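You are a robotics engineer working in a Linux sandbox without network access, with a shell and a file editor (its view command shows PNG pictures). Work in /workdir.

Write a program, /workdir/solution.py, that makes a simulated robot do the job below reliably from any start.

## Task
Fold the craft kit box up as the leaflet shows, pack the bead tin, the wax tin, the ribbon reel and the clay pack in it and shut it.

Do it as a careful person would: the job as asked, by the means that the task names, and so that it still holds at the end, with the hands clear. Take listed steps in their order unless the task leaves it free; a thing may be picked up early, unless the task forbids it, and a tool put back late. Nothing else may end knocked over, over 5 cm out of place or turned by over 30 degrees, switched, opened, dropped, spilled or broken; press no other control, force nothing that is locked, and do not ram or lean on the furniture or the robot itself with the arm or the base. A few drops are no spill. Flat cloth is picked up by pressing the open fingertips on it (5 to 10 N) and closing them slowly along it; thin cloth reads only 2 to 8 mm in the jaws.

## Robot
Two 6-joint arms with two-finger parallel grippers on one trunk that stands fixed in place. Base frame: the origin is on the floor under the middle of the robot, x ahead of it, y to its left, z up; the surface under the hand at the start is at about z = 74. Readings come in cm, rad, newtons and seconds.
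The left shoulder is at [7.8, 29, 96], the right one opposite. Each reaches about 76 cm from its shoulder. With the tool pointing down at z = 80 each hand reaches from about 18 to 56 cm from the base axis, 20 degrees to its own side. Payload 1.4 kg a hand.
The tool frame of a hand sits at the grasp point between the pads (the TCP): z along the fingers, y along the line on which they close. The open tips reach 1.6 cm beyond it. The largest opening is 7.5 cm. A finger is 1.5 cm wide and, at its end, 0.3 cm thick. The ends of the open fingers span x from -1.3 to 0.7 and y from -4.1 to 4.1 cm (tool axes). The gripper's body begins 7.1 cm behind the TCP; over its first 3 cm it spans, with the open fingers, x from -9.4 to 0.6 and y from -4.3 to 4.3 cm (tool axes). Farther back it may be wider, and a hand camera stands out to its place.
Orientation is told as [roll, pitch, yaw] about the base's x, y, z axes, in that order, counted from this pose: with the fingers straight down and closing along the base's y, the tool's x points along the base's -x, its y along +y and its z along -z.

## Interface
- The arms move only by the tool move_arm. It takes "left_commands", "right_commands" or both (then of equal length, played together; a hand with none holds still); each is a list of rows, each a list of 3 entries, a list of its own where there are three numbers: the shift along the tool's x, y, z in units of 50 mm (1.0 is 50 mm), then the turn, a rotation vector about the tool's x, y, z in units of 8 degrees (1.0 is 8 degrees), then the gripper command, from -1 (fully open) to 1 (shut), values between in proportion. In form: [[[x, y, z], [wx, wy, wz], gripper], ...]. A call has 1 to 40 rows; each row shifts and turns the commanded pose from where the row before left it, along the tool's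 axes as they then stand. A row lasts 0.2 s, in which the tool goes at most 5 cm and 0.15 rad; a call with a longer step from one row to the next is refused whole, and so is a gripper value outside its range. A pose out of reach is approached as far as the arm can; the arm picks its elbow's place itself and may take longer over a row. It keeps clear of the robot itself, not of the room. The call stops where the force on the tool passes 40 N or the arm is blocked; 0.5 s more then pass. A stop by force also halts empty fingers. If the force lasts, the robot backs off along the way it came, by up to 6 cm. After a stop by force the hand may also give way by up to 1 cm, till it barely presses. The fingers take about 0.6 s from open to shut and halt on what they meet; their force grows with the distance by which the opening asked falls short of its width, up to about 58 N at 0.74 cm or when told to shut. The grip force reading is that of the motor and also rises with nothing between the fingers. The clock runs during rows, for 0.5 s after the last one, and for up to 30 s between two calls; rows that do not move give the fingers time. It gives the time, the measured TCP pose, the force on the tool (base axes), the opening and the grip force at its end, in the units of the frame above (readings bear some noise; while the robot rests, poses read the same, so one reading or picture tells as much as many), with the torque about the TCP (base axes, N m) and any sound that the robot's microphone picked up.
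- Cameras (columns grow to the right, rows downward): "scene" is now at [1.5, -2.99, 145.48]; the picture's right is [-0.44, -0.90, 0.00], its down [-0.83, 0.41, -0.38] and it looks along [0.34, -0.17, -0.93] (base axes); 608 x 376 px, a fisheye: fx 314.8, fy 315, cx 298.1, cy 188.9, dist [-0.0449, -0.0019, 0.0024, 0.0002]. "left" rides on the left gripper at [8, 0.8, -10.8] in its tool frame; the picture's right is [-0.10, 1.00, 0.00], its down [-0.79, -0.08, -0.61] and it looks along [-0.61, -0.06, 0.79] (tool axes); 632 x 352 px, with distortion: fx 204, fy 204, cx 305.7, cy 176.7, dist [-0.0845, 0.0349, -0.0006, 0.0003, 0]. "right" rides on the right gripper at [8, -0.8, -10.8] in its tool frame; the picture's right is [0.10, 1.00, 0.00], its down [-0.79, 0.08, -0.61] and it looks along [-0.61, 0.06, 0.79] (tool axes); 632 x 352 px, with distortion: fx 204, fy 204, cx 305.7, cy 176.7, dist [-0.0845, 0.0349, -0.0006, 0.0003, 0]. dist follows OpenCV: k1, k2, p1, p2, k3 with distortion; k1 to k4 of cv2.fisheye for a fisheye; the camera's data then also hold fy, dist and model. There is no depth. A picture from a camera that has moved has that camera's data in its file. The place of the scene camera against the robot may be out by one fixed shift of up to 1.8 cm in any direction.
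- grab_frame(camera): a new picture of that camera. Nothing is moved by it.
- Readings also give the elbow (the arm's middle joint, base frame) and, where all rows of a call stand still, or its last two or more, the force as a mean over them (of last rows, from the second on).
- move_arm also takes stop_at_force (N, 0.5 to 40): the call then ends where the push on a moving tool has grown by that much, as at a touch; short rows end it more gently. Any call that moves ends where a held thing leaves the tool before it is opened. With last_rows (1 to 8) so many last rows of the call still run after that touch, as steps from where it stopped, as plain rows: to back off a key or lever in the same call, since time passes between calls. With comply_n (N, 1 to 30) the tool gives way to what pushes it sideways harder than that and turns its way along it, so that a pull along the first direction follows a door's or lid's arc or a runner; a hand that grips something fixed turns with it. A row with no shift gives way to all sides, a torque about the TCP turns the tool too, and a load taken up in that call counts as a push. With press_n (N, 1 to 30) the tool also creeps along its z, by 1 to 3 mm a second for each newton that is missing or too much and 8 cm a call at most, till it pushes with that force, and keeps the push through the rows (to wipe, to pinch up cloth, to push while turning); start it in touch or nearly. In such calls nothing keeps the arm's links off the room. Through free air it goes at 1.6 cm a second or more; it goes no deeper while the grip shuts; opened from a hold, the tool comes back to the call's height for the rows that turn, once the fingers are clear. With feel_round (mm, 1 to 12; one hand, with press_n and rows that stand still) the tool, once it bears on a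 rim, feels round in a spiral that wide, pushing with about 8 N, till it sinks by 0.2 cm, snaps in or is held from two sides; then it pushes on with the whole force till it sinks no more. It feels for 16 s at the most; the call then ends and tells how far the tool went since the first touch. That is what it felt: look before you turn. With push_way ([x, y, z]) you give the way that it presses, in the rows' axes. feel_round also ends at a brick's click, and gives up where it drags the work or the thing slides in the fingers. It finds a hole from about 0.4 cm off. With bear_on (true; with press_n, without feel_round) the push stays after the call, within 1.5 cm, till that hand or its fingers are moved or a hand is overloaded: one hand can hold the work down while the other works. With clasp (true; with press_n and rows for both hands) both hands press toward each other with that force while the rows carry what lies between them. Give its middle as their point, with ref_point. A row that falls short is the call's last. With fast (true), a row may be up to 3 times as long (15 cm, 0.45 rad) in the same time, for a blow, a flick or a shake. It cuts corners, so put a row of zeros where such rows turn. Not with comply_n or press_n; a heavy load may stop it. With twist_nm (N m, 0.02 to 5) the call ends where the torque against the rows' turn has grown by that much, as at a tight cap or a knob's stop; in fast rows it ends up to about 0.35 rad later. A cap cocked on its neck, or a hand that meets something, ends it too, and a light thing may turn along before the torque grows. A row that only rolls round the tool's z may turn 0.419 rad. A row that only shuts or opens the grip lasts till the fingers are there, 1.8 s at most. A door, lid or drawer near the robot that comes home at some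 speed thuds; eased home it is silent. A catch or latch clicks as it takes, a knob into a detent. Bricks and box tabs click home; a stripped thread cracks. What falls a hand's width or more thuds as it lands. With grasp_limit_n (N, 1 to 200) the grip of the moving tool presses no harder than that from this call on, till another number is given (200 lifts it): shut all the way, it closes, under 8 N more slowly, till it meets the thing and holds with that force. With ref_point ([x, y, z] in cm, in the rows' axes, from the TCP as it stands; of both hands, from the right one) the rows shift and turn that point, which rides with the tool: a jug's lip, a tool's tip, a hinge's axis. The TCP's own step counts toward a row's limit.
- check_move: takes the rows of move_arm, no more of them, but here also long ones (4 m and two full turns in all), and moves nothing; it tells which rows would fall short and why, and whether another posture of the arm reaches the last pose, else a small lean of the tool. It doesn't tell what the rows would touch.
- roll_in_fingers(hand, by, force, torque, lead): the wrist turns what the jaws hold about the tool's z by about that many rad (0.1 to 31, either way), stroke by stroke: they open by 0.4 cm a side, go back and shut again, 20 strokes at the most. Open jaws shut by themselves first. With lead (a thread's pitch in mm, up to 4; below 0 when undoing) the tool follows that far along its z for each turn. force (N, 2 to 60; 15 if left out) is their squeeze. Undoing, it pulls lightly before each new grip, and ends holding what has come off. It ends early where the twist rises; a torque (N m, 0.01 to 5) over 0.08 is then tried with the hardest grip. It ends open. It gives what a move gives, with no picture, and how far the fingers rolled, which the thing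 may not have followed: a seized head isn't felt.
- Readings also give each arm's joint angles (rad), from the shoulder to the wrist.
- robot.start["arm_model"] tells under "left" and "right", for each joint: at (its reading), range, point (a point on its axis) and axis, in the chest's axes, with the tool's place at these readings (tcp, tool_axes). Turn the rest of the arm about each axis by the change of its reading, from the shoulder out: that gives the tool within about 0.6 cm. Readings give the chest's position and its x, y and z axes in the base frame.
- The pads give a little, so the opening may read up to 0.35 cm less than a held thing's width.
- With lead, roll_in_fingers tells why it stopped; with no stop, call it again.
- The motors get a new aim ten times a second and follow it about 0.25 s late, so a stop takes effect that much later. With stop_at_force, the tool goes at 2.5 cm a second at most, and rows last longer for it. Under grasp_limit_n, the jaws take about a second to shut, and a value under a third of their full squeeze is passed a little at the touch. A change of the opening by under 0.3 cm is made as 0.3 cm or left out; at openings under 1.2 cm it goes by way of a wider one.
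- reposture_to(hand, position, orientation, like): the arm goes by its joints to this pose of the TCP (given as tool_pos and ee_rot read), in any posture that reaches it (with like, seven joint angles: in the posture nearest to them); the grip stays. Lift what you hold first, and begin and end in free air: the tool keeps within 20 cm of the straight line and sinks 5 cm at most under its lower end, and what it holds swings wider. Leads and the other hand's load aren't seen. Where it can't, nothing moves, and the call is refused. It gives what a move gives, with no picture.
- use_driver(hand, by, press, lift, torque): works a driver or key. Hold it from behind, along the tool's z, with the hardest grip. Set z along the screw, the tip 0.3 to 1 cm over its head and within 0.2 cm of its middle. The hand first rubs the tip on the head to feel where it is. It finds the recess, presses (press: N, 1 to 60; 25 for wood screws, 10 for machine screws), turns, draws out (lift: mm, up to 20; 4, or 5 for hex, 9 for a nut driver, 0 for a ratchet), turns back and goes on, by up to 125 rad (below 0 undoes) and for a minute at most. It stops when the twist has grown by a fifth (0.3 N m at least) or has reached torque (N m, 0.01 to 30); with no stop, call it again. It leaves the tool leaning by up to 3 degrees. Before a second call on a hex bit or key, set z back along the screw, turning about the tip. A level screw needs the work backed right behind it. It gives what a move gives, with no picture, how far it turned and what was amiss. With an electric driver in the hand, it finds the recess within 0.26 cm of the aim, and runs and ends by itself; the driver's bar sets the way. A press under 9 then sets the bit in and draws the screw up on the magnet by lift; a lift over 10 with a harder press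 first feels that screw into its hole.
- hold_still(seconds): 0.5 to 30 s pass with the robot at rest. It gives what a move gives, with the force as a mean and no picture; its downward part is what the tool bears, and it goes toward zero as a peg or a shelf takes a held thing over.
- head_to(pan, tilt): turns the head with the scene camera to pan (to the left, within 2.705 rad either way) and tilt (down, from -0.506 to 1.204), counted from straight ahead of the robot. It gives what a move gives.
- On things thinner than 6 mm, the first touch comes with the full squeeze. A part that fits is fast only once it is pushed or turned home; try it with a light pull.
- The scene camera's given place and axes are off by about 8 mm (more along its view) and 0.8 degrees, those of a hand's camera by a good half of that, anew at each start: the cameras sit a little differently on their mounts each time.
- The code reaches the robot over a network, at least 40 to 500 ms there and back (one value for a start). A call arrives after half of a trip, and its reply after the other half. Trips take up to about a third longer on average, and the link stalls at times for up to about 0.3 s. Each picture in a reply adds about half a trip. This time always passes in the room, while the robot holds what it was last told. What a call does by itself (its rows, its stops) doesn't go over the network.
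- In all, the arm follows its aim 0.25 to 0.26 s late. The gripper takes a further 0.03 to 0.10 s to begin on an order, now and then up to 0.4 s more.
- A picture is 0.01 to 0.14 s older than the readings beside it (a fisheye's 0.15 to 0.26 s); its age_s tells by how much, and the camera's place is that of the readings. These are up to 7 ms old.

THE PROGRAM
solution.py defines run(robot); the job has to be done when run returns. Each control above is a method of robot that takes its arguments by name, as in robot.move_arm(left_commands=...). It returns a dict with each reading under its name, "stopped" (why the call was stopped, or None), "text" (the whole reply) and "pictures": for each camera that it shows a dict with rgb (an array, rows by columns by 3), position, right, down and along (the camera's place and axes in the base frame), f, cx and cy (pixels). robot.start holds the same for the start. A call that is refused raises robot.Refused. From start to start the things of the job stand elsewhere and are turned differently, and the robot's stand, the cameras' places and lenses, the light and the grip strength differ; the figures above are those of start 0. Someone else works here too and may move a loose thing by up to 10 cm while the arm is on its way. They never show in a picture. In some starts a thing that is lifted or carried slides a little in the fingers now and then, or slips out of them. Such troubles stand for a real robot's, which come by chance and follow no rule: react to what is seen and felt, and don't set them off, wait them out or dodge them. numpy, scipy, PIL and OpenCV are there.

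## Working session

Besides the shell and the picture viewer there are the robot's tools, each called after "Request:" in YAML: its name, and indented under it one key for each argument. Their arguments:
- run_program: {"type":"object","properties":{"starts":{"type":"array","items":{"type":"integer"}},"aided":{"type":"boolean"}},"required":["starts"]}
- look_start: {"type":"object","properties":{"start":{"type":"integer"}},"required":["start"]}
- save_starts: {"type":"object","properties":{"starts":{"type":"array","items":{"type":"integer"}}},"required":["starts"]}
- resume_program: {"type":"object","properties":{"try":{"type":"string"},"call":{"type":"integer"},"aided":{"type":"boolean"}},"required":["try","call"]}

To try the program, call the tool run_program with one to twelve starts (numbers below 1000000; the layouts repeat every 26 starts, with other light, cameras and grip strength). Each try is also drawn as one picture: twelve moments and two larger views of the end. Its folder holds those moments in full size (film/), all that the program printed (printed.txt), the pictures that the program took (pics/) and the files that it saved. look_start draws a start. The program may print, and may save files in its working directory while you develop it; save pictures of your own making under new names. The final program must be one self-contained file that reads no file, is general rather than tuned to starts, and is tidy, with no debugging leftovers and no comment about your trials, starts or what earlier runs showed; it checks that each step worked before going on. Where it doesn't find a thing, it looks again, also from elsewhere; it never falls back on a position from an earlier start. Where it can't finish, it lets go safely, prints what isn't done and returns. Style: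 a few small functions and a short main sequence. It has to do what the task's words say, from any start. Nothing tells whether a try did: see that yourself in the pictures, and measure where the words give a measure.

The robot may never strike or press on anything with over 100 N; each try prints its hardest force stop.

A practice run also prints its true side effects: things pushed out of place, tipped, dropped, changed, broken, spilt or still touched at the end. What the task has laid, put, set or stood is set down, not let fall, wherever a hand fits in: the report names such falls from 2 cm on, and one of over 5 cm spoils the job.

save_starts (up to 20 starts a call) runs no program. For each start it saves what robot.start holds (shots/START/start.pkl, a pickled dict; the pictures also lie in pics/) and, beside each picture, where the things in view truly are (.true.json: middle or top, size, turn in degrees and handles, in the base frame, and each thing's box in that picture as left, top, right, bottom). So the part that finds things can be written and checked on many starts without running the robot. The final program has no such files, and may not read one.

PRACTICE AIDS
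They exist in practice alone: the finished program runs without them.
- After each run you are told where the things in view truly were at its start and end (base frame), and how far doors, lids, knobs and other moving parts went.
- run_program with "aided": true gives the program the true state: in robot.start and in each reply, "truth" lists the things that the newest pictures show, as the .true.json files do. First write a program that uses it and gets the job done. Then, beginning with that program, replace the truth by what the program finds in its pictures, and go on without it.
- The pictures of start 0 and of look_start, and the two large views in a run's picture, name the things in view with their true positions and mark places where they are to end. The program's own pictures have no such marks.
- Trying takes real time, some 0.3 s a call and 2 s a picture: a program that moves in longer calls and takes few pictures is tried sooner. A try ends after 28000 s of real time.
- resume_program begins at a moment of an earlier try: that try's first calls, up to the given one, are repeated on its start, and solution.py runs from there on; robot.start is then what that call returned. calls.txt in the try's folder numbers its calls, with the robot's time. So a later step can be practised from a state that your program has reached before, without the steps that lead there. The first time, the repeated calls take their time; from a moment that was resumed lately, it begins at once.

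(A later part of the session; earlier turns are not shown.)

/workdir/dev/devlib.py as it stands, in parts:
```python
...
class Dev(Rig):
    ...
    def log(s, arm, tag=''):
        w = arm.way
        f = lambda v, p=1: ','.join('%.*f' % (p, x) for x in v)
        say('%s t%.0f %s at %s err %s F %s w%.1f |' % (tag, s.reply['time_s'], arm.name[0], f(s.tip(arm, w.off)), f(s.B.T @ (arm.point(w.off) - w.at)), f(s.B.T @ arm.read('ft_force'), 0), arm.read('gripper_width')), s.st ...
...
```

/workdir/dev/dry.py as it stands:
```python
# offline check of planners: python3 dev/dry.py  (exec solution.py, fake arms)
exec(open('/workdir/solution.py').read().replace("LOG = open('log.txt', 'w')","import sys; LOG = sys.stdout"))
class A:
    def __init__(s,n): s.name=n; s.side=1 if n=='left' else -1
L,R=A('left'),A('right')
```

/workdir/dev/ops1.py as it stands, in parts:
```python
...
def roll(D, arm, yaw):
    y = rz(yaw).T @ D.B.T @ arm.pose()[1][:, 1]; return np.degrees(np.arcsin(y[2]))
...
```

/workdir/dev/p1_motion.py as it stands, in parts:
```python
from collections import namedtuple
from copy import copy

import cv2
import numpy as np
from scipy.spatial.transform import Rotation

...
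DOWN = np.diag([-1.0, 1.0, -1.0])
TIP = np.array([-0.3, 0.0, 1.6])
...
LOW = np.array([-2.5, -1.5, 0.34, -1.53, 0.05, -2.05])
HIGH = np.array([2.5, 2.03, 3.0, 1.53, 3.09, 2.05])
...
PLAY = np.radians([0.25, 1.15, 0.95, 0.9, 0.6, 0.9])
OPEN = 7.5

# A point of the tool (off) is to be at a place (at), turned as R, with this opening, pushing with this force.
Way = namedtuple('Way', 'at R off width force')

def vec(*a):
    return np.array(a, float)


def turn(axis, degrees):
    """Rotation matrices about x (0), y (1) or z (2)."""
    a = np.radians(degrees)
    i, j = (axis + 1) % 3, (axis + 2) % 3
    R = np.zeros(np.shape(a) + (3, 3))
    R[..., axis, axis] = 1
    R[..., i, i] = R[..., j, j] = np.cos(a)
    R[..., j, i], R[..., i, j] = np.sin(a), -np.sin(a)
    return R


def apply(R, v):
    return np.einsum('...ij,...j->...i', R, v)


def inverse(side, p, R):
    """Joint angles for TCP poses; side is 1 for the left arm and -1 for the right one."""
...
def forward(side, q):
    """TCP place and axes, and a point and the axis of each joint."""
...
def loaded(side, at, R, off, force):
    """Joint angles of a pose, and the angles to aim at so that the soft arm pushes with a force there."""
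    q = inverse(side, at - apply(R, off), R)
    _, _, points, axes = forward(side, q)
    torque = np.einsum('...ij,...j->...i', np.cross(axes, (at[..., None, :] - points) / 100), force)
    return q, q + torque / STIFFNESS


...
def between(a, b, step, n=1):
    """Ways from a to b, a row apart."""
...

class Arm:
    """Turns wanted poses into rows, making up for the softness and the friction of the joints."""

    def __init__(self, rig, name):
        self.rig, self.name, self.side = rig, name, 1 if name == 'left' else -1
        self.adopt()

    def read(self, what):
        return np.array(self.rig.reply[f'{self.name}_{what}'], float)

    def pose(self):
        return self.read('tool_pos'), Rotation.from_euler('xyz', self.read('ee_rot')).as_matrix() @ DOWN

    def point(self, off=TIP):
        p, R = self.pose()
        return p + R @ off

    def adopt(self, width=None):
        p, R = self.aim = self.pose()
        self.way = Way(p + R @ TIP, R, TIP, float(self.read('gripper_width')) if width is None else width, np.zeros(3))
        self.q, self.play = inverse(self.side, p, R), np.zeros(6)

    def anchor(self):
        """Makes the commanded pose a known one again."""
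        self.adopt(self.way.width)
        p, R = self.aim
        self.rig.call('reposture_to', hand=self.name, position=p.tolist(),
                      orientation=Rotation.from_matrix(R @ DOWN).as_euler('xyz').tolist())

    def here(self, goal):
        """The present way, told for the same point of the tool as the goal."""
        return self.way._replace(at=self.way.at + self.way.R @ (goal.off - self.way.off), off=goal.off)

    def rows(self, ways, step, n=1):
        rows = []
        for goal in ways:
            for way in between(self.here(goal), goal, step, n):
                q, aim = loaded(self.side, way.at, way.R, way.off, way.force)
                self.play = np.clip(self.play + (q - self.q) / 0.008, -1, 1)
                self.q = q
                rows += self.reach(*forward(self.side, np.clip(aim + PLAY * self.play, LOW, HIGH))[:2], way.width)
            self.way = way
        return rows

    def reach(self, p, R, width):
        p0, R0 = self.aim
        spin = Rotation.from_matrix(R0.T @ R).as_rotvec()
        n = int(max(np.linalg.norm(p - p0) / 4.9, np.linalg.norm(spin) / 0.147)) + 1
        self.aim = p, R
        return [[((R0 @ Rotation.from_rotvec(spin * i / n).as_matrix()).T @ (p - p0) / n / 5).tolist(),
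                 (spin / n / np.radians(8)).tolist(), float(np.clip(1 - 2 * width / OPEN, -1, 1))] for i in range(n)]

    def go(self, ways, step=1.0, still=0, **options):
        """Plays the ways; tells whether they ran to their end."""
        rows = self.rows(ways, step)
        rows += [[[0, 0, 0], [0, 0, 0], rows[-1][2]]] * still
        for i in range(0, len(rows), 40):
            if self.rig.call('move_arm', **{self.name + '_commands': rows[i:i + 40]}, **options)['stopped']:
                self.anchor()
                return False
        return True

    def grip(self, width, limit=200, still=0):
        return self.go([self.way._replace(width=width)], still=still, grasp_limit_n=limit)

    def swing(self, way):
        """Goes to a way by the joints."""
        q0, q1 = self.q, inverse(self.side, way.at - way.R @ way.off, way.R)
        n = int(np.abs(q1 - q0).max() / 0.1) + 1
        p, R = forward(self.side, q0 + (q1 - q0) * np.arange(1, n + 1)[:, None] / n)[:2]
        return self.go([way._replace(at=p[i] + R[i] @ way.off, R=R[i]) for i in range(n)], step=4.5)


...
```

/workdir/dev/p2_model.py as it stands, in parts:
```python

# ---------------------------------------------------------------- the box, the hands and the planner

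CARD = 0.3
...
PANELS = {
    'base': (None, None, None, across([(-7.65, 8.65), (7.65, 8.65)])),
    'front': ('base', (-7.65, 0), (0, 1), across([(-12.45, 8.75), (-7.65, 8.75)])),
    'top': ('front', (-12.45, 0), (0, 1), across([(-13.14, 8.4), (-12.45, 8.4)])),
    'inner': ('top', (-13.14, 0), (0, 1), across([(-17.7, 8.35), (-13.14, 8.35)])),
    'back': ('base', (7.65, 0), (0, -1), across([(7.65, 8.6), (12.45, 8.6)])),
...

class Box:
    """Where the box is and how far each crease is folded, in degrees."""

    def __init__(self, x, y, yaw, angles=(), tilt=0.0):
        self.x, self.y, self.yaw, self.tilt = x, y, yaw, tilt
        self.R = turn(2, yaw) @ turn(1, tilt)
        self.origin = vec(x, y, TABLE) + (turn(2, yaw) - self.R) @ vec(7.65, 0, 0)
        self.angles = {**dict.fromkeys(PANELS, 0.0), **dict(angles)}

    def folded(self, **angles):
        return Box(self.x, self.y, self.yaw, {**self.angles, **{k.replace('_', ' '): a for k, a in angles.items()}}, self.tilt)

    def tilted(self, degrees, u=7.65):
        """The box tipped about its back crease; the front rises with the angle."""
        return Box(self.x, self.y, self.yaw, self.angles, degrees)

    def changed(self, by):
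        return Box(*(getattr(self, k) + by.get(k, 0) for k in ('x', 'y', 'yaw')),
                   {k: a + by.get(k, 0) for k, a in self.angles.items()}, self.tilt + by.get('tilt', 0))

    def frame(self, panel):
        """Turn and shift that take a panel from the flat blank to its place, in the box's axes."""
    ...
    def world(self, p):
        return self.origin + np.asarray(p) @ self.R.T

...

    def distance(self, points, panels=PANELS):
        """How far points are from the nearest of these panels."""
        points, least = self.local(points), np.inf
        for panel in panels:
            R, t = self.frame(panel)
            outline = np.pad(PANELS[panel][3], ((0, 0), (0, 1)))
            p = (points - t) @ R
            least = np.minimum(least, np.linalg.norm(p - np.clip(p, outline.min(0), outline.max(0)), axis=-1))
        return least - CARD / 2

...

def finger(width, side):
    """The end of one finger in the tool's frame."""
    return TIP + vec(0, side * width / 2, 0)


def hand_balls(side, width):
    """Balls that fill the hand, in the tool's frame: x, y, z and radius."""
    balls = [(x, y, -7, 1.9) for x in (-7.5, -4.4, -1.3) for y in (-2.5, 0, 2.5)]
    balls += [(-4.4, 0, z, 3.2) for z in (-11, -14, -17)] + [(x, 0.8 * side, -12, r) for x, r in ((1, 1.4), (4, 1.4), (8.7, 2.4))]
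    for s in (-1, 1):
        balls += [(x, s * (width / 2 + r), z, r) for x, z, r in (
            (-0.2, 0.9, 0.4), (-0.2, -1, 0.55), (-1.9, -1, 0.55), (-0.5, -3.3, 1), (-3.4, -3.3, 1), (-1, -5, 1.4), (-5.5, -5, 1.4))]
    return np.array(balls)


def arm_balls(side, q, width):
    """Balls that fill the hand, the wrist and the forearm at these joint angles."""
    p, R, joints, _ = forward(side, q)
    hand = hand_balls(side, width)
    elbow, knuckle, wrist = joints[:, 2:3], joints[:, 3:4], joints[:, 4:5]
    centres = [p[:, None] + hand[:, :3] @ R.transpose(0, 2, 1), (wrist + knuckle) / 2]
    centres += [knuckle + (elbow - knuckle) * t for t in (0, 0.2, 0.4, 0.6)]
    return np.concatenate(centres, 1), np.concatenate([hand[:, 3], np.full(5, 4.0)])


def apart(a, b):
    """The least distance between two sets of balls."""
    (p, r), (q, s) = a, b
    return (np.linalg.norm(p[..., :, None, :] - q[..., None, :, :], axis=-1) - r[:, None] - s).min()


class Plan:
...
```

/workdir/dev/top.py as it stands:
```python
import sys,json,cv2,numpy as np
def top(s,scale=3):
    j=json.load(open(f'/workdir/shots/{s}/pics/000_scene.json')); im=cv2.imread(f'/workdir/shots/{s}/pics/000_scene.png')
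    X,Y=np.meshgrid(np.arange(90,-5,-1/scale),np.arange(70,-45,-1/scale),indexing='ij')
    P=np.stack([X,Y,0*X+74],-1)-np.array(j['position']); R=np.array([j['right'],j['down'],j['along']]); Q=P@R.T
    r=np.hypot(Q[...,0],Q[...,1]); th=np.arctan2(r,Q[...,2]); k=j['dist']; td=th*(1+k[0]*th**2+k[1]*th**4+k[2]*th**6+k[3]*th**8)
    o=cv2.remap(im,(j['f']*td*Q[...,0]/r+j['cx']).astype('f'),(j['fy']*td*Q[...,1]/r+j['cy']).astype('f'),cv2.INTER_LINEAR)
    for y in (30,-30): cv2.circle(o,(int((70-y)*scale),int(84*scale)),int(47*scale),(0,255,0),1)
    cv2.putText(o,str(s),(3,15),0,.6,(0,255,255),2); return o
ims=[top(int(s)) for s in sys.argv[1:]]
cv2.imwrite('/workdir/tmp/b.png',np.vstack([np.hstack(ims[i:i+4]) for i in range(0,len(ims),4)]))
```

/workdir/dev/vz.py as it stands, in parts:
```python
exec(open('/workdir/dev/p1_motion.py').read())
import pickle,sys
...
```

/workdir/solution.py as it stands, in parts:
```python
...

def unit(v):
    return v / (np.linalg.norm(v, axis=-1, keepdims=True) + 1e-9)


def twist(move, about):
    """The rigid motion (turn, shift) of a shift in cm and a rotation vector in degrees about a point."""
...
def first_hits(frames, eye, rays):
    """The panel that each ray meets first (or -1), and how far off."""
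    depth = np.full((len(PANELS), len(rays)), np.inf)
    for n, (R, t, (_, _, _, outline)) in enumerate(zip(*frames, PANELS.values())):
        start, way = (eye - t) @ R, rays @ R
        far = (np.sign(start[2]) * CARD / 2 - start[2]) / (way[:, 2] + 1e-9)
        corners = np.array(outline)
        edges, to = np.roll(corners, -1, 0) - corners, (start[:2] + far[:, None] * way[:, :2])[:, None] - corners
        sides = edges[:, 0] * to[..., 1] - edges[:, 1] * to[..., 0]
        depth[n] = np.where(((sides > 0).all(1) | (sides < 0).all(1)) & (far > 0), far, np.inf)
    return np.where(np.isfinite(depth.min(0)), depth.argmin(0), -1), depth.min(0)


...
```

View /workdir/tmp/a.png

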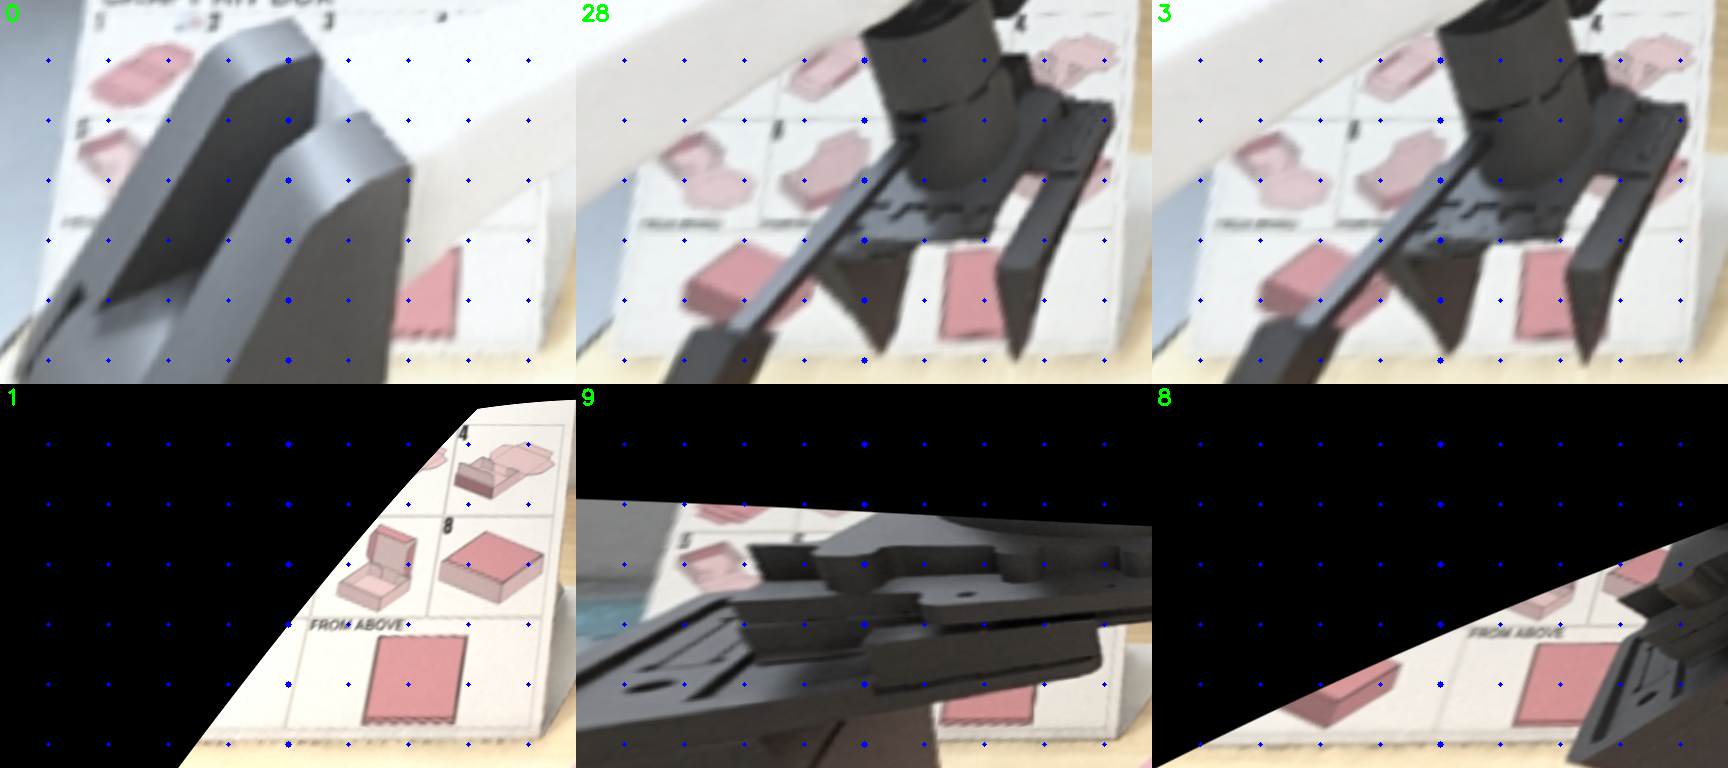

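```bash
cd /workdir; mkdir -p dev/old; cp dev/p[123]_*.py dev/devlib.py dev/vt.py dev/old/; mv dev/e*.py dev/ops*.py dev/base*.py dev/fit*.py dev/geo.py dev/kin.py dev/top.py dev/dry.py dev/vz.py dev/old/
python3 - <<'E'
s=open('dev/p1_motion.py').read()
head=s[:s.index('class Arm:')]
head=head.replace('''from collections import namedtuple
from copy import copy
''','''"""Folds the craft kit box as its leaflet shows, packs the four supplies in it and shuts it."""
from collections import namedtuple
from itertools import product
''').replace("OPEN = 7.5\n","OPEN = 7.5\nZ = np.array([0.0, 0.0, 1.0])\n").replace('''def vec(*a):''','''class Failed(Exception):
    """A step could not be done."""


# ---------------------------------------------------------------- the arms

def vec(*a):''').replace('''def turn(axis, degrees):''','''def unit(v):
    return v / (np.linalg.norm(v, axis=-1, keepdims=True) + 1e-9)


def turn(axis, degrees):''')
body='''class Arm:
    """Turns wanted poses into rows, making up for the softness, the friction and the errors of the joints."""

    def __init__(self, rig, name):
        self.rig, self.name, self.side = rig, name, 1 if name == 'left' else -1
        self.offsets, self.shift = np.zeros(6), np.zeros(3)
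        self.adopt(self.width())

    def read(self, what):
        return np.array(self.rig.reply[f'{self.name}_{what}'], float)

    def width(self):
        return float(self.read('gripper_width'))

    def reading(self):
        return self.read('tool_pos'), Rotation.from_euler('xyz', self.read('ee_rot')).as_matrix() @ DOWN

    def joints(self):
        return inverse(self.side, *self.reading()) + self.offsets

    def pose(self):
        p, R = forward(self.side, self.joints())[:2]
        return p + self.shift, R

    def point(self, off=TIP):
        p, R = self.pose()
        return p + R @ off

    def solve(self, way):
        return inverse(self.side, way.at - self.shift - way.R @ way.off, way.R)

    def adopt(self, width):
        """Takes the pose that the arm has for the one that is wanted."""
        self.aim, self.q, self.play = self.reading(), self.joints(), np.zeros(6)
        self.way = Way(self.point(), self.pose()[1], TIP, width, np.zeros(3))

    def anchor(self):
        """Makes the commanded pose a known one again."""
        self.adopt(self.way.width)
        p, R = self.aim
        self.rig.call('reposture_to', hand=self.name, position=p.tolist(),
                      orientation=Rotation.from_matrix(R @ DOWN).as_euler('xyz').tolist())

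    def here(self, goal):
        """The present way, told for the same point of the tool as the goal."""
        return self.way._replace(at=self.way.at + self.way.R @ (goal.off - self.way.off), off=goal.off)

    def rows(self, goal, step, n=1):
        rows = []
        for way in between(self.here(goal), goal, step, n):
            q, aim = loaded(self.side, way.at - self.shift, way.R, way.off, way.force)
            self.play = np.clip(self.play + (q - self.q) / 0.008, -1, 1)
            self.q, self.way = q, way
            rows += self.reach(*forward(self.side, np.clip(aim + PLAY * self.play - self.offsets, LOW, HIGH))[:2], way.width)
        return rows

    def reach(self, p, R, width):
        p0, R0 = self.aim
        spin = Rotation.from_matrix(R0.T @ R).as_rotvec()
        n = int(max(np.linalg.norm(p - p0) / 4.9, np.linalg.norm(spin) / 0.147)) + 1
        self.aim = p, R
        return [[((R0 @ Rotation.from_rotvec(spin * i / n).as_matrix()).T @ (p - p0) / n / 5).tolist(),
                 (spin / n / np.radians(8)).tolist(), float(np.clip(1 - 2 * width / OPEN, -1, 1))] for i in range(n)]

    def go(self, *ways, **options):
        return self.rig.play({self: ways}, **options)

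    def grip(self, width, limit=200, still=1):
        return self.go(self.way._replace(width=width), step=9, still=still, grasp_limit_n=limit)


class Rig:
    def __init__(self, robot):
        self.robot, self.reply = robot, robot.start
        self.arms = self.left, self.right = Arm(self, 'left'), Arm(self, 'right')

    def call(self, control, **arguments):
        self.reply = getattr(self.robot, control)(**arguments)
        return self.reply

    def other(self, arm):
        return self.right if arm is self.left else self.left

    def play(self, moves, step=1.0, still=0, **options):
        """Plays the arms' lists of ways side by side, way for way; tells whether they ran to their end."""
        rows = {arm: [] for arm in moves}
        rest = lambda part, n: [[[0, 0, 0], [0, 0, 0], part[-1][2]]] * n
        for ways in zip(*moves.values()):
            n = max(len(between(arm.here(way), way, step)) for arm, way in zip(moves, ways))
            for arm, way in zip(moves, ways):
                rows[arm] += arm.rows(way, step, n)
            length = max(map(len, rows.values()))
            for part in rows.values():
                part += rest(part, length - len(part))
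        for i in range(0, length + still, 40):
            commands = {arm.name + '_commands': (part + rest(part, still))[i:i + 40] for arm, part in rows.items()}
            if self.call('move_arm', **commands, **options)['stopped']:
                for arm in moves:
                    arm.anchor()
                return False
        return True

    def picture(self, camera):
        return self.robot.grab_frame(camera=camera)['pictures'][camera]
'''
open('dev/p1_motion.py','w').write(head+body)
s=open('dev/p2_model.py').read()
s=s[:s.index('def finger(width')].replace('the box, the hands and the planner','the box').replace('def tilted(self, degrees, u=7.65):','def tilted(self, degrees):').rstrip()+'\n'
s=s.replace('''    def changed(self, by):''','''    def moved(self, x=0.0, y=0.0, yaw=0.0):
        return Box(x, y, yaw, self.angles, self.tilt)

    def changed(self, by):''')
s=s.replace('''    def distance(self, points, panels=PANELS):''','''    def frames(self):
        """The turns and shifts of all panels in the base frame."""
        R, t = zip(*map(self.frame, PANELS))
        return self.R @ np.array(R), self.world(t)

    def rim(self):
        """Points along the edges of all panels, in the base frame."""
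        R, t = self.frames()
        points, _, panel = (part[::4] for part in EDGES)
        return apply(R[panel], points) + t[panel]

    def distance(self, points, panels=PANELS):''')
s=s.replace('''class Box:''','''def edge_points():
    """Points along the edges of the flat panels, with the edge's direction and the panel's number."""
    rows = []
    for n, (_, _, _, outline) in enumerate(PANELS.values()):
        corners = np.pad(outline, ((0, 0), (0, 1)))
        for a, b in zip(corners, np.roll(corners, -1, 0)):
            count = max(int(np.linalg.norm(b - a) / 0.55), 1)
            rows += [(*(a + (b - a) * (i + 0.5) / count), *unit(b - a), n) for i in range(count)]
    rows = np.array(rows)
    return rows[:, :3], rows[:, 3:6], rows[:, 6].astype(int)


def lineage(panel):
    return [panel] + lineage(PANELS[panel][0]) if panel else []


EDGES = edge_points()
MIDDLES = np.array([[*np.mean(outline, 0), 0] for _, _, _, outline in PANELS.values()])
HINGES = np.array([[(*(point or (0, 0)), 0), (*(axis or (0, 0)), 0)] for _, point, axis, _ in PANELS.values()])
MOVED_BY = np.array([[hinge in lineage(panel) for hinge in PANELS] for panel in PANELS])


class Box:''')
s+='''

def finger(width, side):
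    """The end of one finger in the tool's frame."""
    return TIP + vec(0, side * width / 2, 0)


# Balls that fill the hand, in the tool's frame: x, y, z, radius, and the way that the ball goes as the jaws open.
HAND = np.array([(x, y, -7, 1.9, 0) for x in (-7.5, -4.4, -1.3) for y in (-2.5, 0, 2.5)]
                + [(-4.4, 0, z, 3.2, 0) for z in (-11, -14, -17)] + [(x, 0, -12, r, 0) for x, r in ((1, 1.6), (4, 1.8), (8.7, 2.9))]
                + [(x, s * r, z, r, s) for s in (-1, 1) for x, z, r in (
                    (-0.2, 0.9, 0.4), (-0.2, -1, 0.55), (-1.9, -1, 0.55), (-0.5, -3.3, 1), (-3.4, -3.3, 1), (-1, -5, 1.4), (-5.5, -5, 1.4))])
RADII = np.concatenate([HAND[:, 3], np.full(5, 4.0)])


def hand_balls(p, R, width):
    local = HAND[:, :3] + np.multiply.outer(width, HAND[:, 4:] * (0, 0.5, 0))
    return p[..., None, :] + local @ np.swapaxes(R, -1, -2)


def arm_balls(side, q, width):
    """The middles of the balls that fill the hand, the wrist and the forearm at these joint angles."""
    p, R, joints, _ = forward(side, q)
    elbow, knuckle, wrist = (joints[..., i:i + 1, :] for i in (2, 3, 4))
    return np.concatenate([hand_balls(p, R, width), (wrist + knuckle) / 2] + [knuckle + (elbow - knuckle) * t for t in (0, 0.2, 0.4, 0.6)], -2)


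def apart(a, b):
    """The least distance between the balls of two arms."""
    return (np.linalg.norm(a[..., :, None, :] - b[..., None, :, :], axis=-1) - RADII[:, None] - RADII).min()
'''
open('dev/p2_model.py','w').write(s)
E
cat > dev/p3_vision.py <<'E'


# ---------------------------------------------------------------- seeing

FINGER_ENDS = np.array([[0.68, -3.93, 1.6], [0.68, 3.93, 1.6]])
UNKNOWNS = ['x', 'y', 'yaw', 'tilt', *PANELS]
CAMERAS = {name: slice(len(UNKNOWNS) + 9 * i, len(UNKNOWNS) + 9 * i + 9) for i, name in enumerate(('scene', 'left', 'right'))}


class View:
    """A picture, the axes about which its camera may be turned amiss, and the balls of the arms that hide things in it."""

    def __init__(self, camera, picture, pivots, axes, balls):
        self.camera, self.picture, self.pivots, self.turns, self.balls = camera, picture, pivots, axes, balls
        self.rgb = picture['rgb'].astype(np.float32)
        logs = np.log(cv2.GaussianBlur(self.rgb, (0, 0), 0.7) + 25)
        pink = logs[..., 0] + logs[..., 2] - 2 * logs[..., 1]
        dark = cv2.morphologyEx(((self.rgb.max(-1) < 75) & (pink < 0.15)).astype(np.uint8), cv2.MORPH_OPEN, np.ones((4, 4)))
        self.maps = np.dstack([np.clip(pink, -0.2, 0.4), logs.mean(-1), 1 - cv2.dilate(dark, np.ones((5, 5)))]).astype(np.float32)
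        self.correct(np.zeros(9))

    def correct(self, error):
        """Sets the camera's pose from its errors: six turns in degrees and a shift."""
        self.eye, self.axes = self.picture['position'], np.array([self.picture[k] for k in ('right', 'down', 'along')]).T
        for pivot, R in zip(self.pivots[::-1], Rotation.from_rotvec(self.turns * np.radians(error[:6, None])).as_matrix()[::-1]):
            self.eye, self.axes = pivot + R @ (self.eye - pivot), R @ self.axes
        self.eye = self.eye + error[6:]
        return self

    def pixels(self, points):
        x, y, z = np.moveaxis((points - self.eye) @ self.axes, -1, 0)
        r, k = np.hypot(x, y) + 1e-9, self.picture['dist']
        if self.picture['model'] == 'radial':
            a = np.minimum(r / np.maximum(z, 1e-3), 3)
            bent = a * (1 + a * a * (k[0] + a * a * k[1]))
        else:
            a = np.arctan2(r, z)
            bent = a * np.polyval([*k[::-1], 1], a * a)
        return np.stack([self.picture['f'] * bent * x / r + self.picture['cx'], self.picture['fy'] * bent * y / r + self.picture['cy']], -1)

    def sample(self, points, maps):
        return cv2.remap(maps, self.pixels(points).astype(np.float32), None, cv2.INTER_LINEAR)

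    def clear(self, points):
        """Which points no arm hides."""
        rays, far = unit(points - self.eye), np.linalg.norm(points - self.eye, axis=-1)
        ahead = np.clip(rays @ (self.balls - self.eye).T, 0, far[:, None])
        gaps = np.linalg.norm(self.eye + ahead[..., None] * rays[:, None] - self.balls, axis=-1)
        return (gaps > np.resize(RADII, len(self.balls)) + 0.6).all(1)

    def pinkness(self):
        """Above 0 on the card, below 0 on bright things of other colours, 0 where the picture tells nothing."""
        pink, _, known = np.moveaxis(self.maps, -1, 0)
        return np.tanh((pink - np.median(pink[known > 0]) - 0.1) / 0.1) * known


def finger_ends(view, p, R):
    """The pixels of the ends of the open fingers, where both stand out against a bright ground."""
    found = []
    for x, y in np.round(view.pixels(p + FINGER_ENDS @ R.T)).astype(int):
        patch = cv2.resize(view.rgb[y - 22:y + 30, x - 24:x + 24, 0], None, fx=4, fy=4, interpolation=cv2.INTER_CUBIC)
        dark, bright = np.percentile(patch[-30:], 10), np.percentile(patch[:100], 30)
        _, labels, stats, _ = cv2.connectedComponentsWithStats((patch < 0.55 * dark + 0.45 * bright).astype(np.uint8))
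        if bright < 2 * dark or len(stats) < 2:
            return None
        rows, columns = np.nonzero(labels == 1 + stats[1:, 4].argmax())
        top = rows < rows.min() + 8
        if rows.min() < 16 or np.ptp(columns[top]) > 32:
            return None
        found.append(vec(x - 24, y - 22) + (vec(columns[top].mean(), rows.min()) - 1.5) / 4)
    return np.array(found)


def locate(layers, inside, outside, ranges, steps):
    """The x, y and yaw within the ranges at which a pattern stands out most, and by how much.

    layers are (view, map) pairs; the maps are to be high at the points inside and low at those outside."""
    points = np.vstack([inside, outside])
    weights = np.concatenate([np.full(len(inside), 1 / len(inside)), np.full(len(outside), -1 / len(outside))])

    def score(poses):
        placed = points @ turn(2, -poses[:, 2]) + np.pad(poses[:, None, :2], ((0, 0), (0, 0), (0, 1)))
        return sum(view.sample(placed, image) for view, image in layers) @ weights

    poses = np.array(list(product(*(np.arange(low, high + 1e-6, step) for (low, high), step in zip(ranges, steps)))))
    around = np.array(list(product((-1, 0, 1), repeat=3))) * np.multiply(steps, np.ptp(ranges, axis=1) > 0)
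    for shrink in (2, 4, 8, 16, 32):
        scores = np.concatenate([score(part) for part in np.array_split(poses, len(poses) // 2000 + 1)])
        best = poses[np.argsort(-scores)[:12]]
        poses = np.unique((best[:, None] + around / shrink).reshape(-1, 3), axis=0)
    return best[0], scores.max()


def first_hits(frames, eye, rays):
    """The panel that each ray meets first (or -1), and how far off."""
    depth = np.full((len(PANELS), len(rays)), np.inf)
    for n, (R, t, (_, _, _, outline)) in enumerate(zip(*frames, PANELS.values())):
        start, way = (eye - t) @ R, rays @ R
        far = (np.sign(start[2]) * CARD / 2 - start[2]) / (way[:, 2] + 1e-9)
        corners = np.array(outline)
        edges, to = np.roll(corners, -1, 0) - corners, (start[:2] + far[:, None] * way[:, :2])[:, None] - corners
        sides = edges[:, 0] * to[..., 1] - edges[:, 1] * to[..., 0]
        depth[n] = np.where(((sides > 0).all(1) | (sides < 0).all(1)) & (far > 0), far, np.inf)
    return np.where(np.isfinite(depth.min(0)), depth.argmin(0), -1), depth.min(0)


def seen_edges(frames, view):
    """The edge points in view: place, a pixel's step out of the panel, panel, and whether the background lies beyond."""
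    points, along, panel = EDGES
    R, t = frames[0][panel], frames[1][panel]
    normal = R[..., 2] * np.sign(np.sum((view.eye - t) * R[..., 2], -1))[:, None]
    outward = apply(R, points - MIDDLES[panel])
    points = apply(R, points) + t + normal * CARD / 2
    ray, far = unit(points - view.eye), np.linalg.norm(points - view.eye, axis=-1)
    out = unit(np.cross(ray, apply(R, along)))
    out *= np.sign(np.sum(out * outward, -1))[:, None]
    inner, _ = first_hits(frames, view.eye, unit(points - 0.06 * out - view.eye))
    outer, beyond = first_hits(frames, view.eye, unit(points + 0.45 * out - view.eye))
    flush = (np.abs(np.sum(frames[0][outer][..., 2] * normal, -1)) > 0.93) & (beyond < far + 1.2)
    keep = (inner == panel) & ((outer < 0) | ~flush & (beyond > far - 0.6)) & view.clear(points)
    return points[keep], out[keep] * far[keep, None] / view.picture['f'], panel[keep], outer[keep] < 0


def edge_offsets(view, points, out, rim, scale):
    """How many pixels farther out the picture shows each edge, how sure and how sharp that is, and whether it can tell."""
    reach = int(2 * scale.max()) + 1
    offsets = np.arange(-reach - 1, reach + 2.0)
    pink, light, known = np.moveaxis(view.sample(points[:, None] + out[:, None] * offsets[:, None], view.maps), -1, 0)
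    fade, shade = np.tanh(np.maximum(pink[:, :-2] - pink[:, 2:], 0) / 0.22), np.abs(light[:, :-2] - light[:, 2:])
    strength = np.where(rim[:, None], fade, 0.5 * np.tanh(fade + 3 * shade))
    known, offsets = known[:, :-2] * known[:, 2:], offsets[1:-1]
    weights = strength ** 2 * known * np.exp(-0.5 * (offsets / scale[:, None]) ** 2)
    total = weights.sum(1) + 1e-6
    miss = weights @ offsets / total
    return miss, total / (total + 0.1), np.sum(weights * (offsets - miss[:, None]) ** 2, 1) / total, known[:, reach]


Fit = namedtuple('Fit', 'support share box errors doubt')


def fit(start, errors, doubt, view):
    """Moves the box, its creases and the camera onto the picture's edges, each as far as the doubt about it allows."""
    box, change, prior, own = start, np.zeros(len(doubt)), np.linalg.inv(doubt), CAMERAS[view.camera]
    for narrowing in (1.6, 1.6, 1.1, 0.8, 0.55, 0.4, 0.28, 0.2, 0.12, 0.06, 0):
        R, t = frames = box.frames()
        points, out, panel, rim = seen_edges(frames, view.correct((errors + change)[own]))
        if len(points) < 10:
            return Fit(-np.inf, 0, start, errors, doubt)
        pull = out / np.sum(out ** 2, -1)[:, None]
        spin = lambda axis, about: np.radians(np.sum(np.cross(axis, points[:, None] - about) * pull[:, None], -1))
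        J = np.zeros((len(points), len(doubt)))
        J[:, :len(UNKNOWNS)] = np.hstack([pull[:, :2], spin(Z, vec(box.x, box.y, 0)), spin(box.R[:, 1], box.world(vec(7.65, 0, 0))),
                                          spin(apply(R, HINGES[:, 1]), apply(R, HINGES[:, 0]) + t) * MOVED_BY[panel]])
        J[:, own] = -np.hstack([spin(view.turns, view.pivots), pull])
        scale = np.clip(narrowing * np.sqrt(np.sum(J @ doubt * J, 1)), 1.5, 24)
        miss, sure, blur, known = edge_offsets(view, points, out, rim, scale)
        weight = trust = sure * np.where(rim, 1, np.clip((10 - scale) / 6, 0, 1)) / (2 + blur + 0.3 * scale ** 2) / 2
        for _ in range(3):
            H = J.T @ (J * weight[:, None]) + prior
            step = np.linalg.solve(H, J.T @ (weight * miss) - prior @ change)
            weight = trust / (1 + ((miss - J @ step) / (0.5 * scale + 0.5)) ** 2)
        change += step
        box = start.changed(dict(zip(UNKNOWNS, change)))
    support = known @ (sure - 0.45) - 0.5 * change @ prior @ change
    return Fit(support, known @ (sure > 0.5) / max(known.sum(), 30), box, errors + change, np.linalg.inv(H))


class Sight:
    """What is believed of the box and of the errors of the arms and the cameras, with the doubt about it all."""

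    def __init__(self, rig):
        self.rig, self.box, self.fingers = rig, Box(0, 0, 0), {'left': [], 'right': []}
        joints = [0.8, 1.1, 1.1, 1.8, 1.6, 3, 0.3, 0.3, 0.3]
        self.doubt = np.diag(np.square([0.1] * len(UNKNOWNS) + [0.8, 0.8, 0.8, 0.01, 0.01, 0.01, 1, 1, 1] + joints * 2))
        self.errors = np.zeros(len(self.doubt))

    def view(self, camera):
        picture = self.rig.picture(camera)
        balls = np.vstack([arm_balls(arm.side, arm.joints(), arm.width()) + arm.shift for arm in self.rig.arms if arm.name != camera])
        if camera == 'scene':
            view = View(camera, picture, np.tile(picture['position'], (6, 1)), np.tile(np.eye(3), (2, 1)), balls)
        else:
            arm = getattr(self.rig, camera)
            view = View(camera, picture, *forward(arm.side, inverse(arm.side, *arm.reading()))[2:], balls)
            self.remount(view, arm)
        return view.correct(self.errors[CAMERAS[camera]])

    def remount(self, view, arm):
        """Shifts a hand camera on its mount so that it sees the fingers' ends where they are."""
        (p, R), seen = arm.reading(), self.fingers[arm.name]
        ends = finger_ends(view, p, R) if arm.width() > OPEN - 0.06 else None
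        if ends is not None:
            seen.append(ends)
        if seen:
            shift = least_squares(lambda m: (view.pixels(p + (FINGER_ENDS - m) @ R.T) - np.median(seen, 0)).ravel(), np.zeros(3)).x
            view.picture = {**view.picture, 'position': view.picture['position'] + R @ shift}

    def expect(self, box, place=0.0, **doubts):
        """Takes this for the box, with more doubt about its place (cm) and the named angles (degrees)."""
        doubts = {'x': place, 'y': place, 'yaw': 4 * place, **{k.replace('_', ' '): d for k, d in doubts.items()}}
        self.box, self.doubt = box, self.doubt + np.diag(np.square([doubts.get(name, 0) for name in UNKNOWNS] + [0] * 27))

    def update(self, view, guesses=({},), least=0.55):
        """Fits the box to a view, trying each guess at its angles; tells whether it was seen."""
        drift = np.zeros(len(self.doubt))
        drift[CAMERAS[view.camera]] = (view.camera != 'scene') * vec(0.03, 0.03, 0.03, 0.2, 0.2, 0.2, 0.12, 0.12, 0.12)
        doubt = self.doubt + np.diag(drift ** 2)
        self.fit = max((fit(self.box.folded(**guess), self.errors, doubt, view) for guess in guesses), key=lambda f: f.support)
        if self.fit.share < least:
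            return False
        self.box, self.errors, self.doubt = self.fit[2:]
        for arm in self.rig.arms:
            error = self.errors[CAMERAS[arm.name]]
            arm.offsets, arm.shift = np.radians(error[:6]), error[6:]
        view.correct(self.errors[CAMERAS[view.camera]])
        return True

    def search(self, view):
        """Looks for the box, folded as it is believed to be, all over the table."""
        shape = self.box.moved()
        points, out, _, rim = seen_edges(shape.frames(), Overhead(view.picture))
        points, out = points[rim][::4], unit(out[rim][::4])
        (x, y, yaw), _ = locate([(view, view.pinkness())], np.vstack([points - 1.2 * out, points - 3.5 * out]), points + 1.5 * out,
                                [(18, 62), (-10, 38), (-120, 130)], (2, 2, 10))
        self.expect(shape.moved(x, y, yaw), place=1)
        return self.update(view)


class Overhead:
    """A view from far above."""

    def __init__(self, picture):
        self.eye, self.picture, self.clear = vec(0, 0, 900), picture, lambda points: True
E
sed -i 's/^from scipy.spatial.transform import Rotation/from scipy.optimize import least_squares\nfrom scipy.spatial.transform import Rotation/' dev/p1_motion.py
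cat > dev/vt.py <<'E'
import glob,pickle,sys,time,json
for f in sorted(glob.glob('/workdir/dev/p[0-5]_*.py')): exec(compile(open(f).read(),f,'exec'))
exec(open('/workdir/dev/truth.py').read())
class Replay(Rig):
    def __init__(s, r): s.reply = r; s.arms = s.left, s.right = Arm(s, 'left'), Arm(s, 'right')
    def picture(s, camera): return s.P if hasattr(s, 'P') else s.reply['pictures'][camera]
    def at(s, shot): s.reply, s.P = shot['r'], shot['P']; return shot['camera']
def start(st): return pickle.load(open(f'/workdir/shots/{st}/start.pkl','rb'))
LAY=pickle.load(open('/workdir/tmp/lay.pkl','rb'))
def sheet(ims, cols, f='tmp/a.png'):
    h, w = ims[0].shape[:2]; ims = [cv2.resize(i, (w, h)) for i in ims]; ims += [ims[0] * 0] * (-len(ims) % cols)
    cv2.imwrite(f, np.vstack([np.hstack(ims[i:i + cols]) for i in range(0, len(ims), cols)]))
def shots(r): return pickle.load(open(glob.glob(f'/workdir/runs/{r}*/shots.pkl')[0], 'rb'))
E
cat > dev/truth.py <<'E'
np.set_printoptions(legacy="1.25", precision=1, suppress=True, linewidth=200)
NAMES = {'front wall': 'front', 'wall top': 'top', 'inner wall': 'inner', 'back wall': 'back', 'left lid wing': 'left wing', 'right lid wing': 'right wing', 'lid flap': 'tuck'}
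SHORT = {'front': 'F', 'top': 'T', 'inner': 'I', 'right side': 'RS', 'left side': 'LS', 'right front ear': 'rfe', 'left front ear': 'lfe', 'right back ear': 'rbe', 'left back ear': 'lbe', 'back': 'B', 'lid': 'L', 'left wing': 'lw', 'tuck': 'tk', 'right wing': 'rw', 'base': 'b'}
def true_box(T):
    b = T['craft kit box']; t = b['tilt'] if b['tilt'] > 2 else 0
    return Box(*(vec(*b['centre']) - turn(2, b['yaw'] + 90) @ vec(7.65 * (1 - np.cos(np.radians(t))) + .15*np.sin(np.radians(t)), 0, 0))[:2], (b['yaw'] + 270) % 360 - 180, {NAMES.get(n[14:], n[14:]): t['now'] for n, t in T.items() if 'now' in t}, t)
def draw(box, view, k=1, text=''):
    im = cv2.resize(view.picture['rgb'][..., ::-1], None, fx=k, fy=k, interpolation=cv2.INTER_CUBIC)
    pts, out, panel, rim = seen_edges(box.frames(), view)
    for p, r in zip(view.pixels(pts), rim): cv2.circle(im, tuple(int(x) for x in np.round(((p + .5) * k - .5) * 8)), 7, (255, 0, 0) if r else (0, 200, 0), -1, cv2.LINE_AA, 3)
    cv2.putText(im, text, (5, 20), 0, .6, (0, 255, 0), 2); return im
E
cat > tmp/t1.py <<'E'
exec(open('dev/vt.py').read())
for st in range(26):
    rig=Replay(start(st)); S=Sight(rig); t=time.time(); ok=S.search(S.view('scene')); t=time.time()-t; b=true_box(LAY[st]); o=[st,ok,round(t,1),'%.2f'%S.fit.share,vec(S.box.x-b.x,S.box.y-b.y,S.box.yaw-b.yaw)]
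    for c in ('left','right'): o+=[S.update(S.view(c)),'%.2f'%S.fit.share]
    print(*o,vec(S.box.x-b.x,S.box.y-b.y,S.box.yaw-b.yaw))
E
python3 tmp/t1.py
```

```text
0 True 0.3 1.00 [-1.9 -1.9 -0.3] True 1.00 True 0.99 [-1.2 -0.6 -0.1]
1 True 0.3 0.89 [ 0.1 -0.7  0.2] True 0.97 True 0.95 [-0.3 -0.2  0.2]
2 True 0.3 0.89 [ 1.4 -0.6 -0.8] True 0.93 True 0.99 [ 0.5 -0.4 -1. ]
3 True 0.3 0.81 [0.  1.2 0.9] True 0.97 True 1.00 [-0.2  0.3  0.6]
4 True 0.3 0.92 [ 0.3 -0.3 -1. ] True 0.93 True 0.85 [ 0.1 -0.1 -1.2]
5 True 0.3 0.99 [ 0.8 -1.4 -0.6] True 1.00 True 0.99 [ 0.1 -0.7 -0.5]
6 True 0.3 0.91 [-0.1  0.9 -0.4] True 1.00 True 1.00 [-0.4  0.2 -0.6]
7 True 0.3 0.76 [2.3 1.  0.2] True 1.00 True 0.99 [ 1.2  0.2 -0.6]
8 True 0.3 0.96 [-1.2  1.5 -0.2] True 0.97 True 0.93 [-0.7  0.7 -0.1]
9 True 0.3 0.88 [ 0.9 -1.2  0.1] True 1.00 True 0.99 [ 1.1 -0.7 -0.1]
10 True 0.3 0.96 [ 2.   1.3 -0.5] False 0.39 True 0.99 [ 1.7  0.5 -0.9]
11 True 0.3 0.97 [-0.7 -1.9 -0.1] True 0.93 True 0.77 [-0.3 -0.7  0.3]
12 True 0.3 1.00 [-0.3 -1.5 -1. ] True 1.00 True 0.99 [-0.7 -0.7 -0.8]
13 True 0.2 0.65 [2.4 2.  0.1] True 1.00 True 0.97 [ 0.5  0.9 -0. ]
14 True 0.3 0.99 [ 2.2 -0.1  0.2] True 0.97 True 1.00 [ 0.5 -0.4 -0. ]
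15 True 0.3 0.98 [ 0.2  0.6 -1.2] True 0.90 True 0.85 [-0.4 -0.1 -1.1]
16 True 0.3 0.97 [1.2 0.5 0.1] True 0.99 True 0.89 [0.3 0.4 0.1]
17 True 0.3 0.99 [ 0.1  0.2 -0.8] True 0.99 True 0.99 [-0.5  0.  -0.6]
18 True 0.3 0.67 [ 1.2 -2.   0.4] True 0.91 True 0.99 [ 1.1 -1.   0.4]
19 True 0.3 0.92 [ 3.1  0.9 -0.7] True 0.94 True 0.99 [ 1.2  0.2 -1.1]
20 True 0.3 0.99 [ 0.3 -0.9  0.4] True 0.98 True 0.92 [-0.1 -0.8  0.1]
21 True 0.3 0.99 [ 1.  -0.6  1. ] True 1.00 True 0.99 [-0.4 -0.6  0.1]
22 True 0.3 0.76 [-0.3 -1.1 -0.5] True 0.98 True 0.98 [-0.7 -0.8 -0.7]
23 False 0.3 0.50 [1.9 0.1 3. ] True 0.87 True 0.98 [-0.   0.1 -0.6]
24 True 0.3 0.96 [0.8 1.  0.6] True 1.00 True 0.98 [0.5 0.5 0.1]
25 True 0.3 1.00 [-0.3 -1.2 -1. ] True 0.99 True 0.96 [-0.1 -0.6 -1.1]
```

```bash
cd /workdir; cat > tmp/t2.py <<'E'
exec(open('dev/vt.py').read())
ims=[]
for st,c in ((13,'scene'),(18,'scene'),(23,'scene'),(10,'left')):
    rig=Replay(start(st)); S=Sight(rig); S.search(S.view('scene')); v=S.view(c); S.update(v,least=0)
    im=draw(S.box,v,1,str(st)); ims+= [im, cv2.cvtColor(np.clip((v.maps[...,0]+.2)/.6*255,0,255).astype('u1'),cv2.COLOR_GRAY2BGR)]
    q=v.pixels(S.box.world(np.array([[0,0,0],[0,10,0],[0,16,0],[20,0,0],[20,15,0]]))).astype(int); print([tuple(v.picture['rgb'][min(y,340),min(x,600)]) for x,y in q])
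sheet(ims[::2]+ims[1::2],4); im=cv2.imread('tmp/a.png'); cv2.imwrite('tmp/a.png',cv2.resize(im,None,fx=.8,fy=.8))
E
python3 tmp/t2.py
```

```text
[(227, 187, 191), (228, 195, 198), (232, 227, 206), (52, 49, 46), (140, 125, 101)]
[(255, 168, 148), (255, 198, 173), (254, 223, 174), (133, 85, 68), (105, 69, 58)]
[(253, 232, 237), (252, 231, 235), (249, 247, 228), (85, 81, 84), (247, 235, 200)]
[(214, 173, 159), (224, 191, 180), (255, 249, 230), (255, 247, 244), (255, 255, 205)]
```

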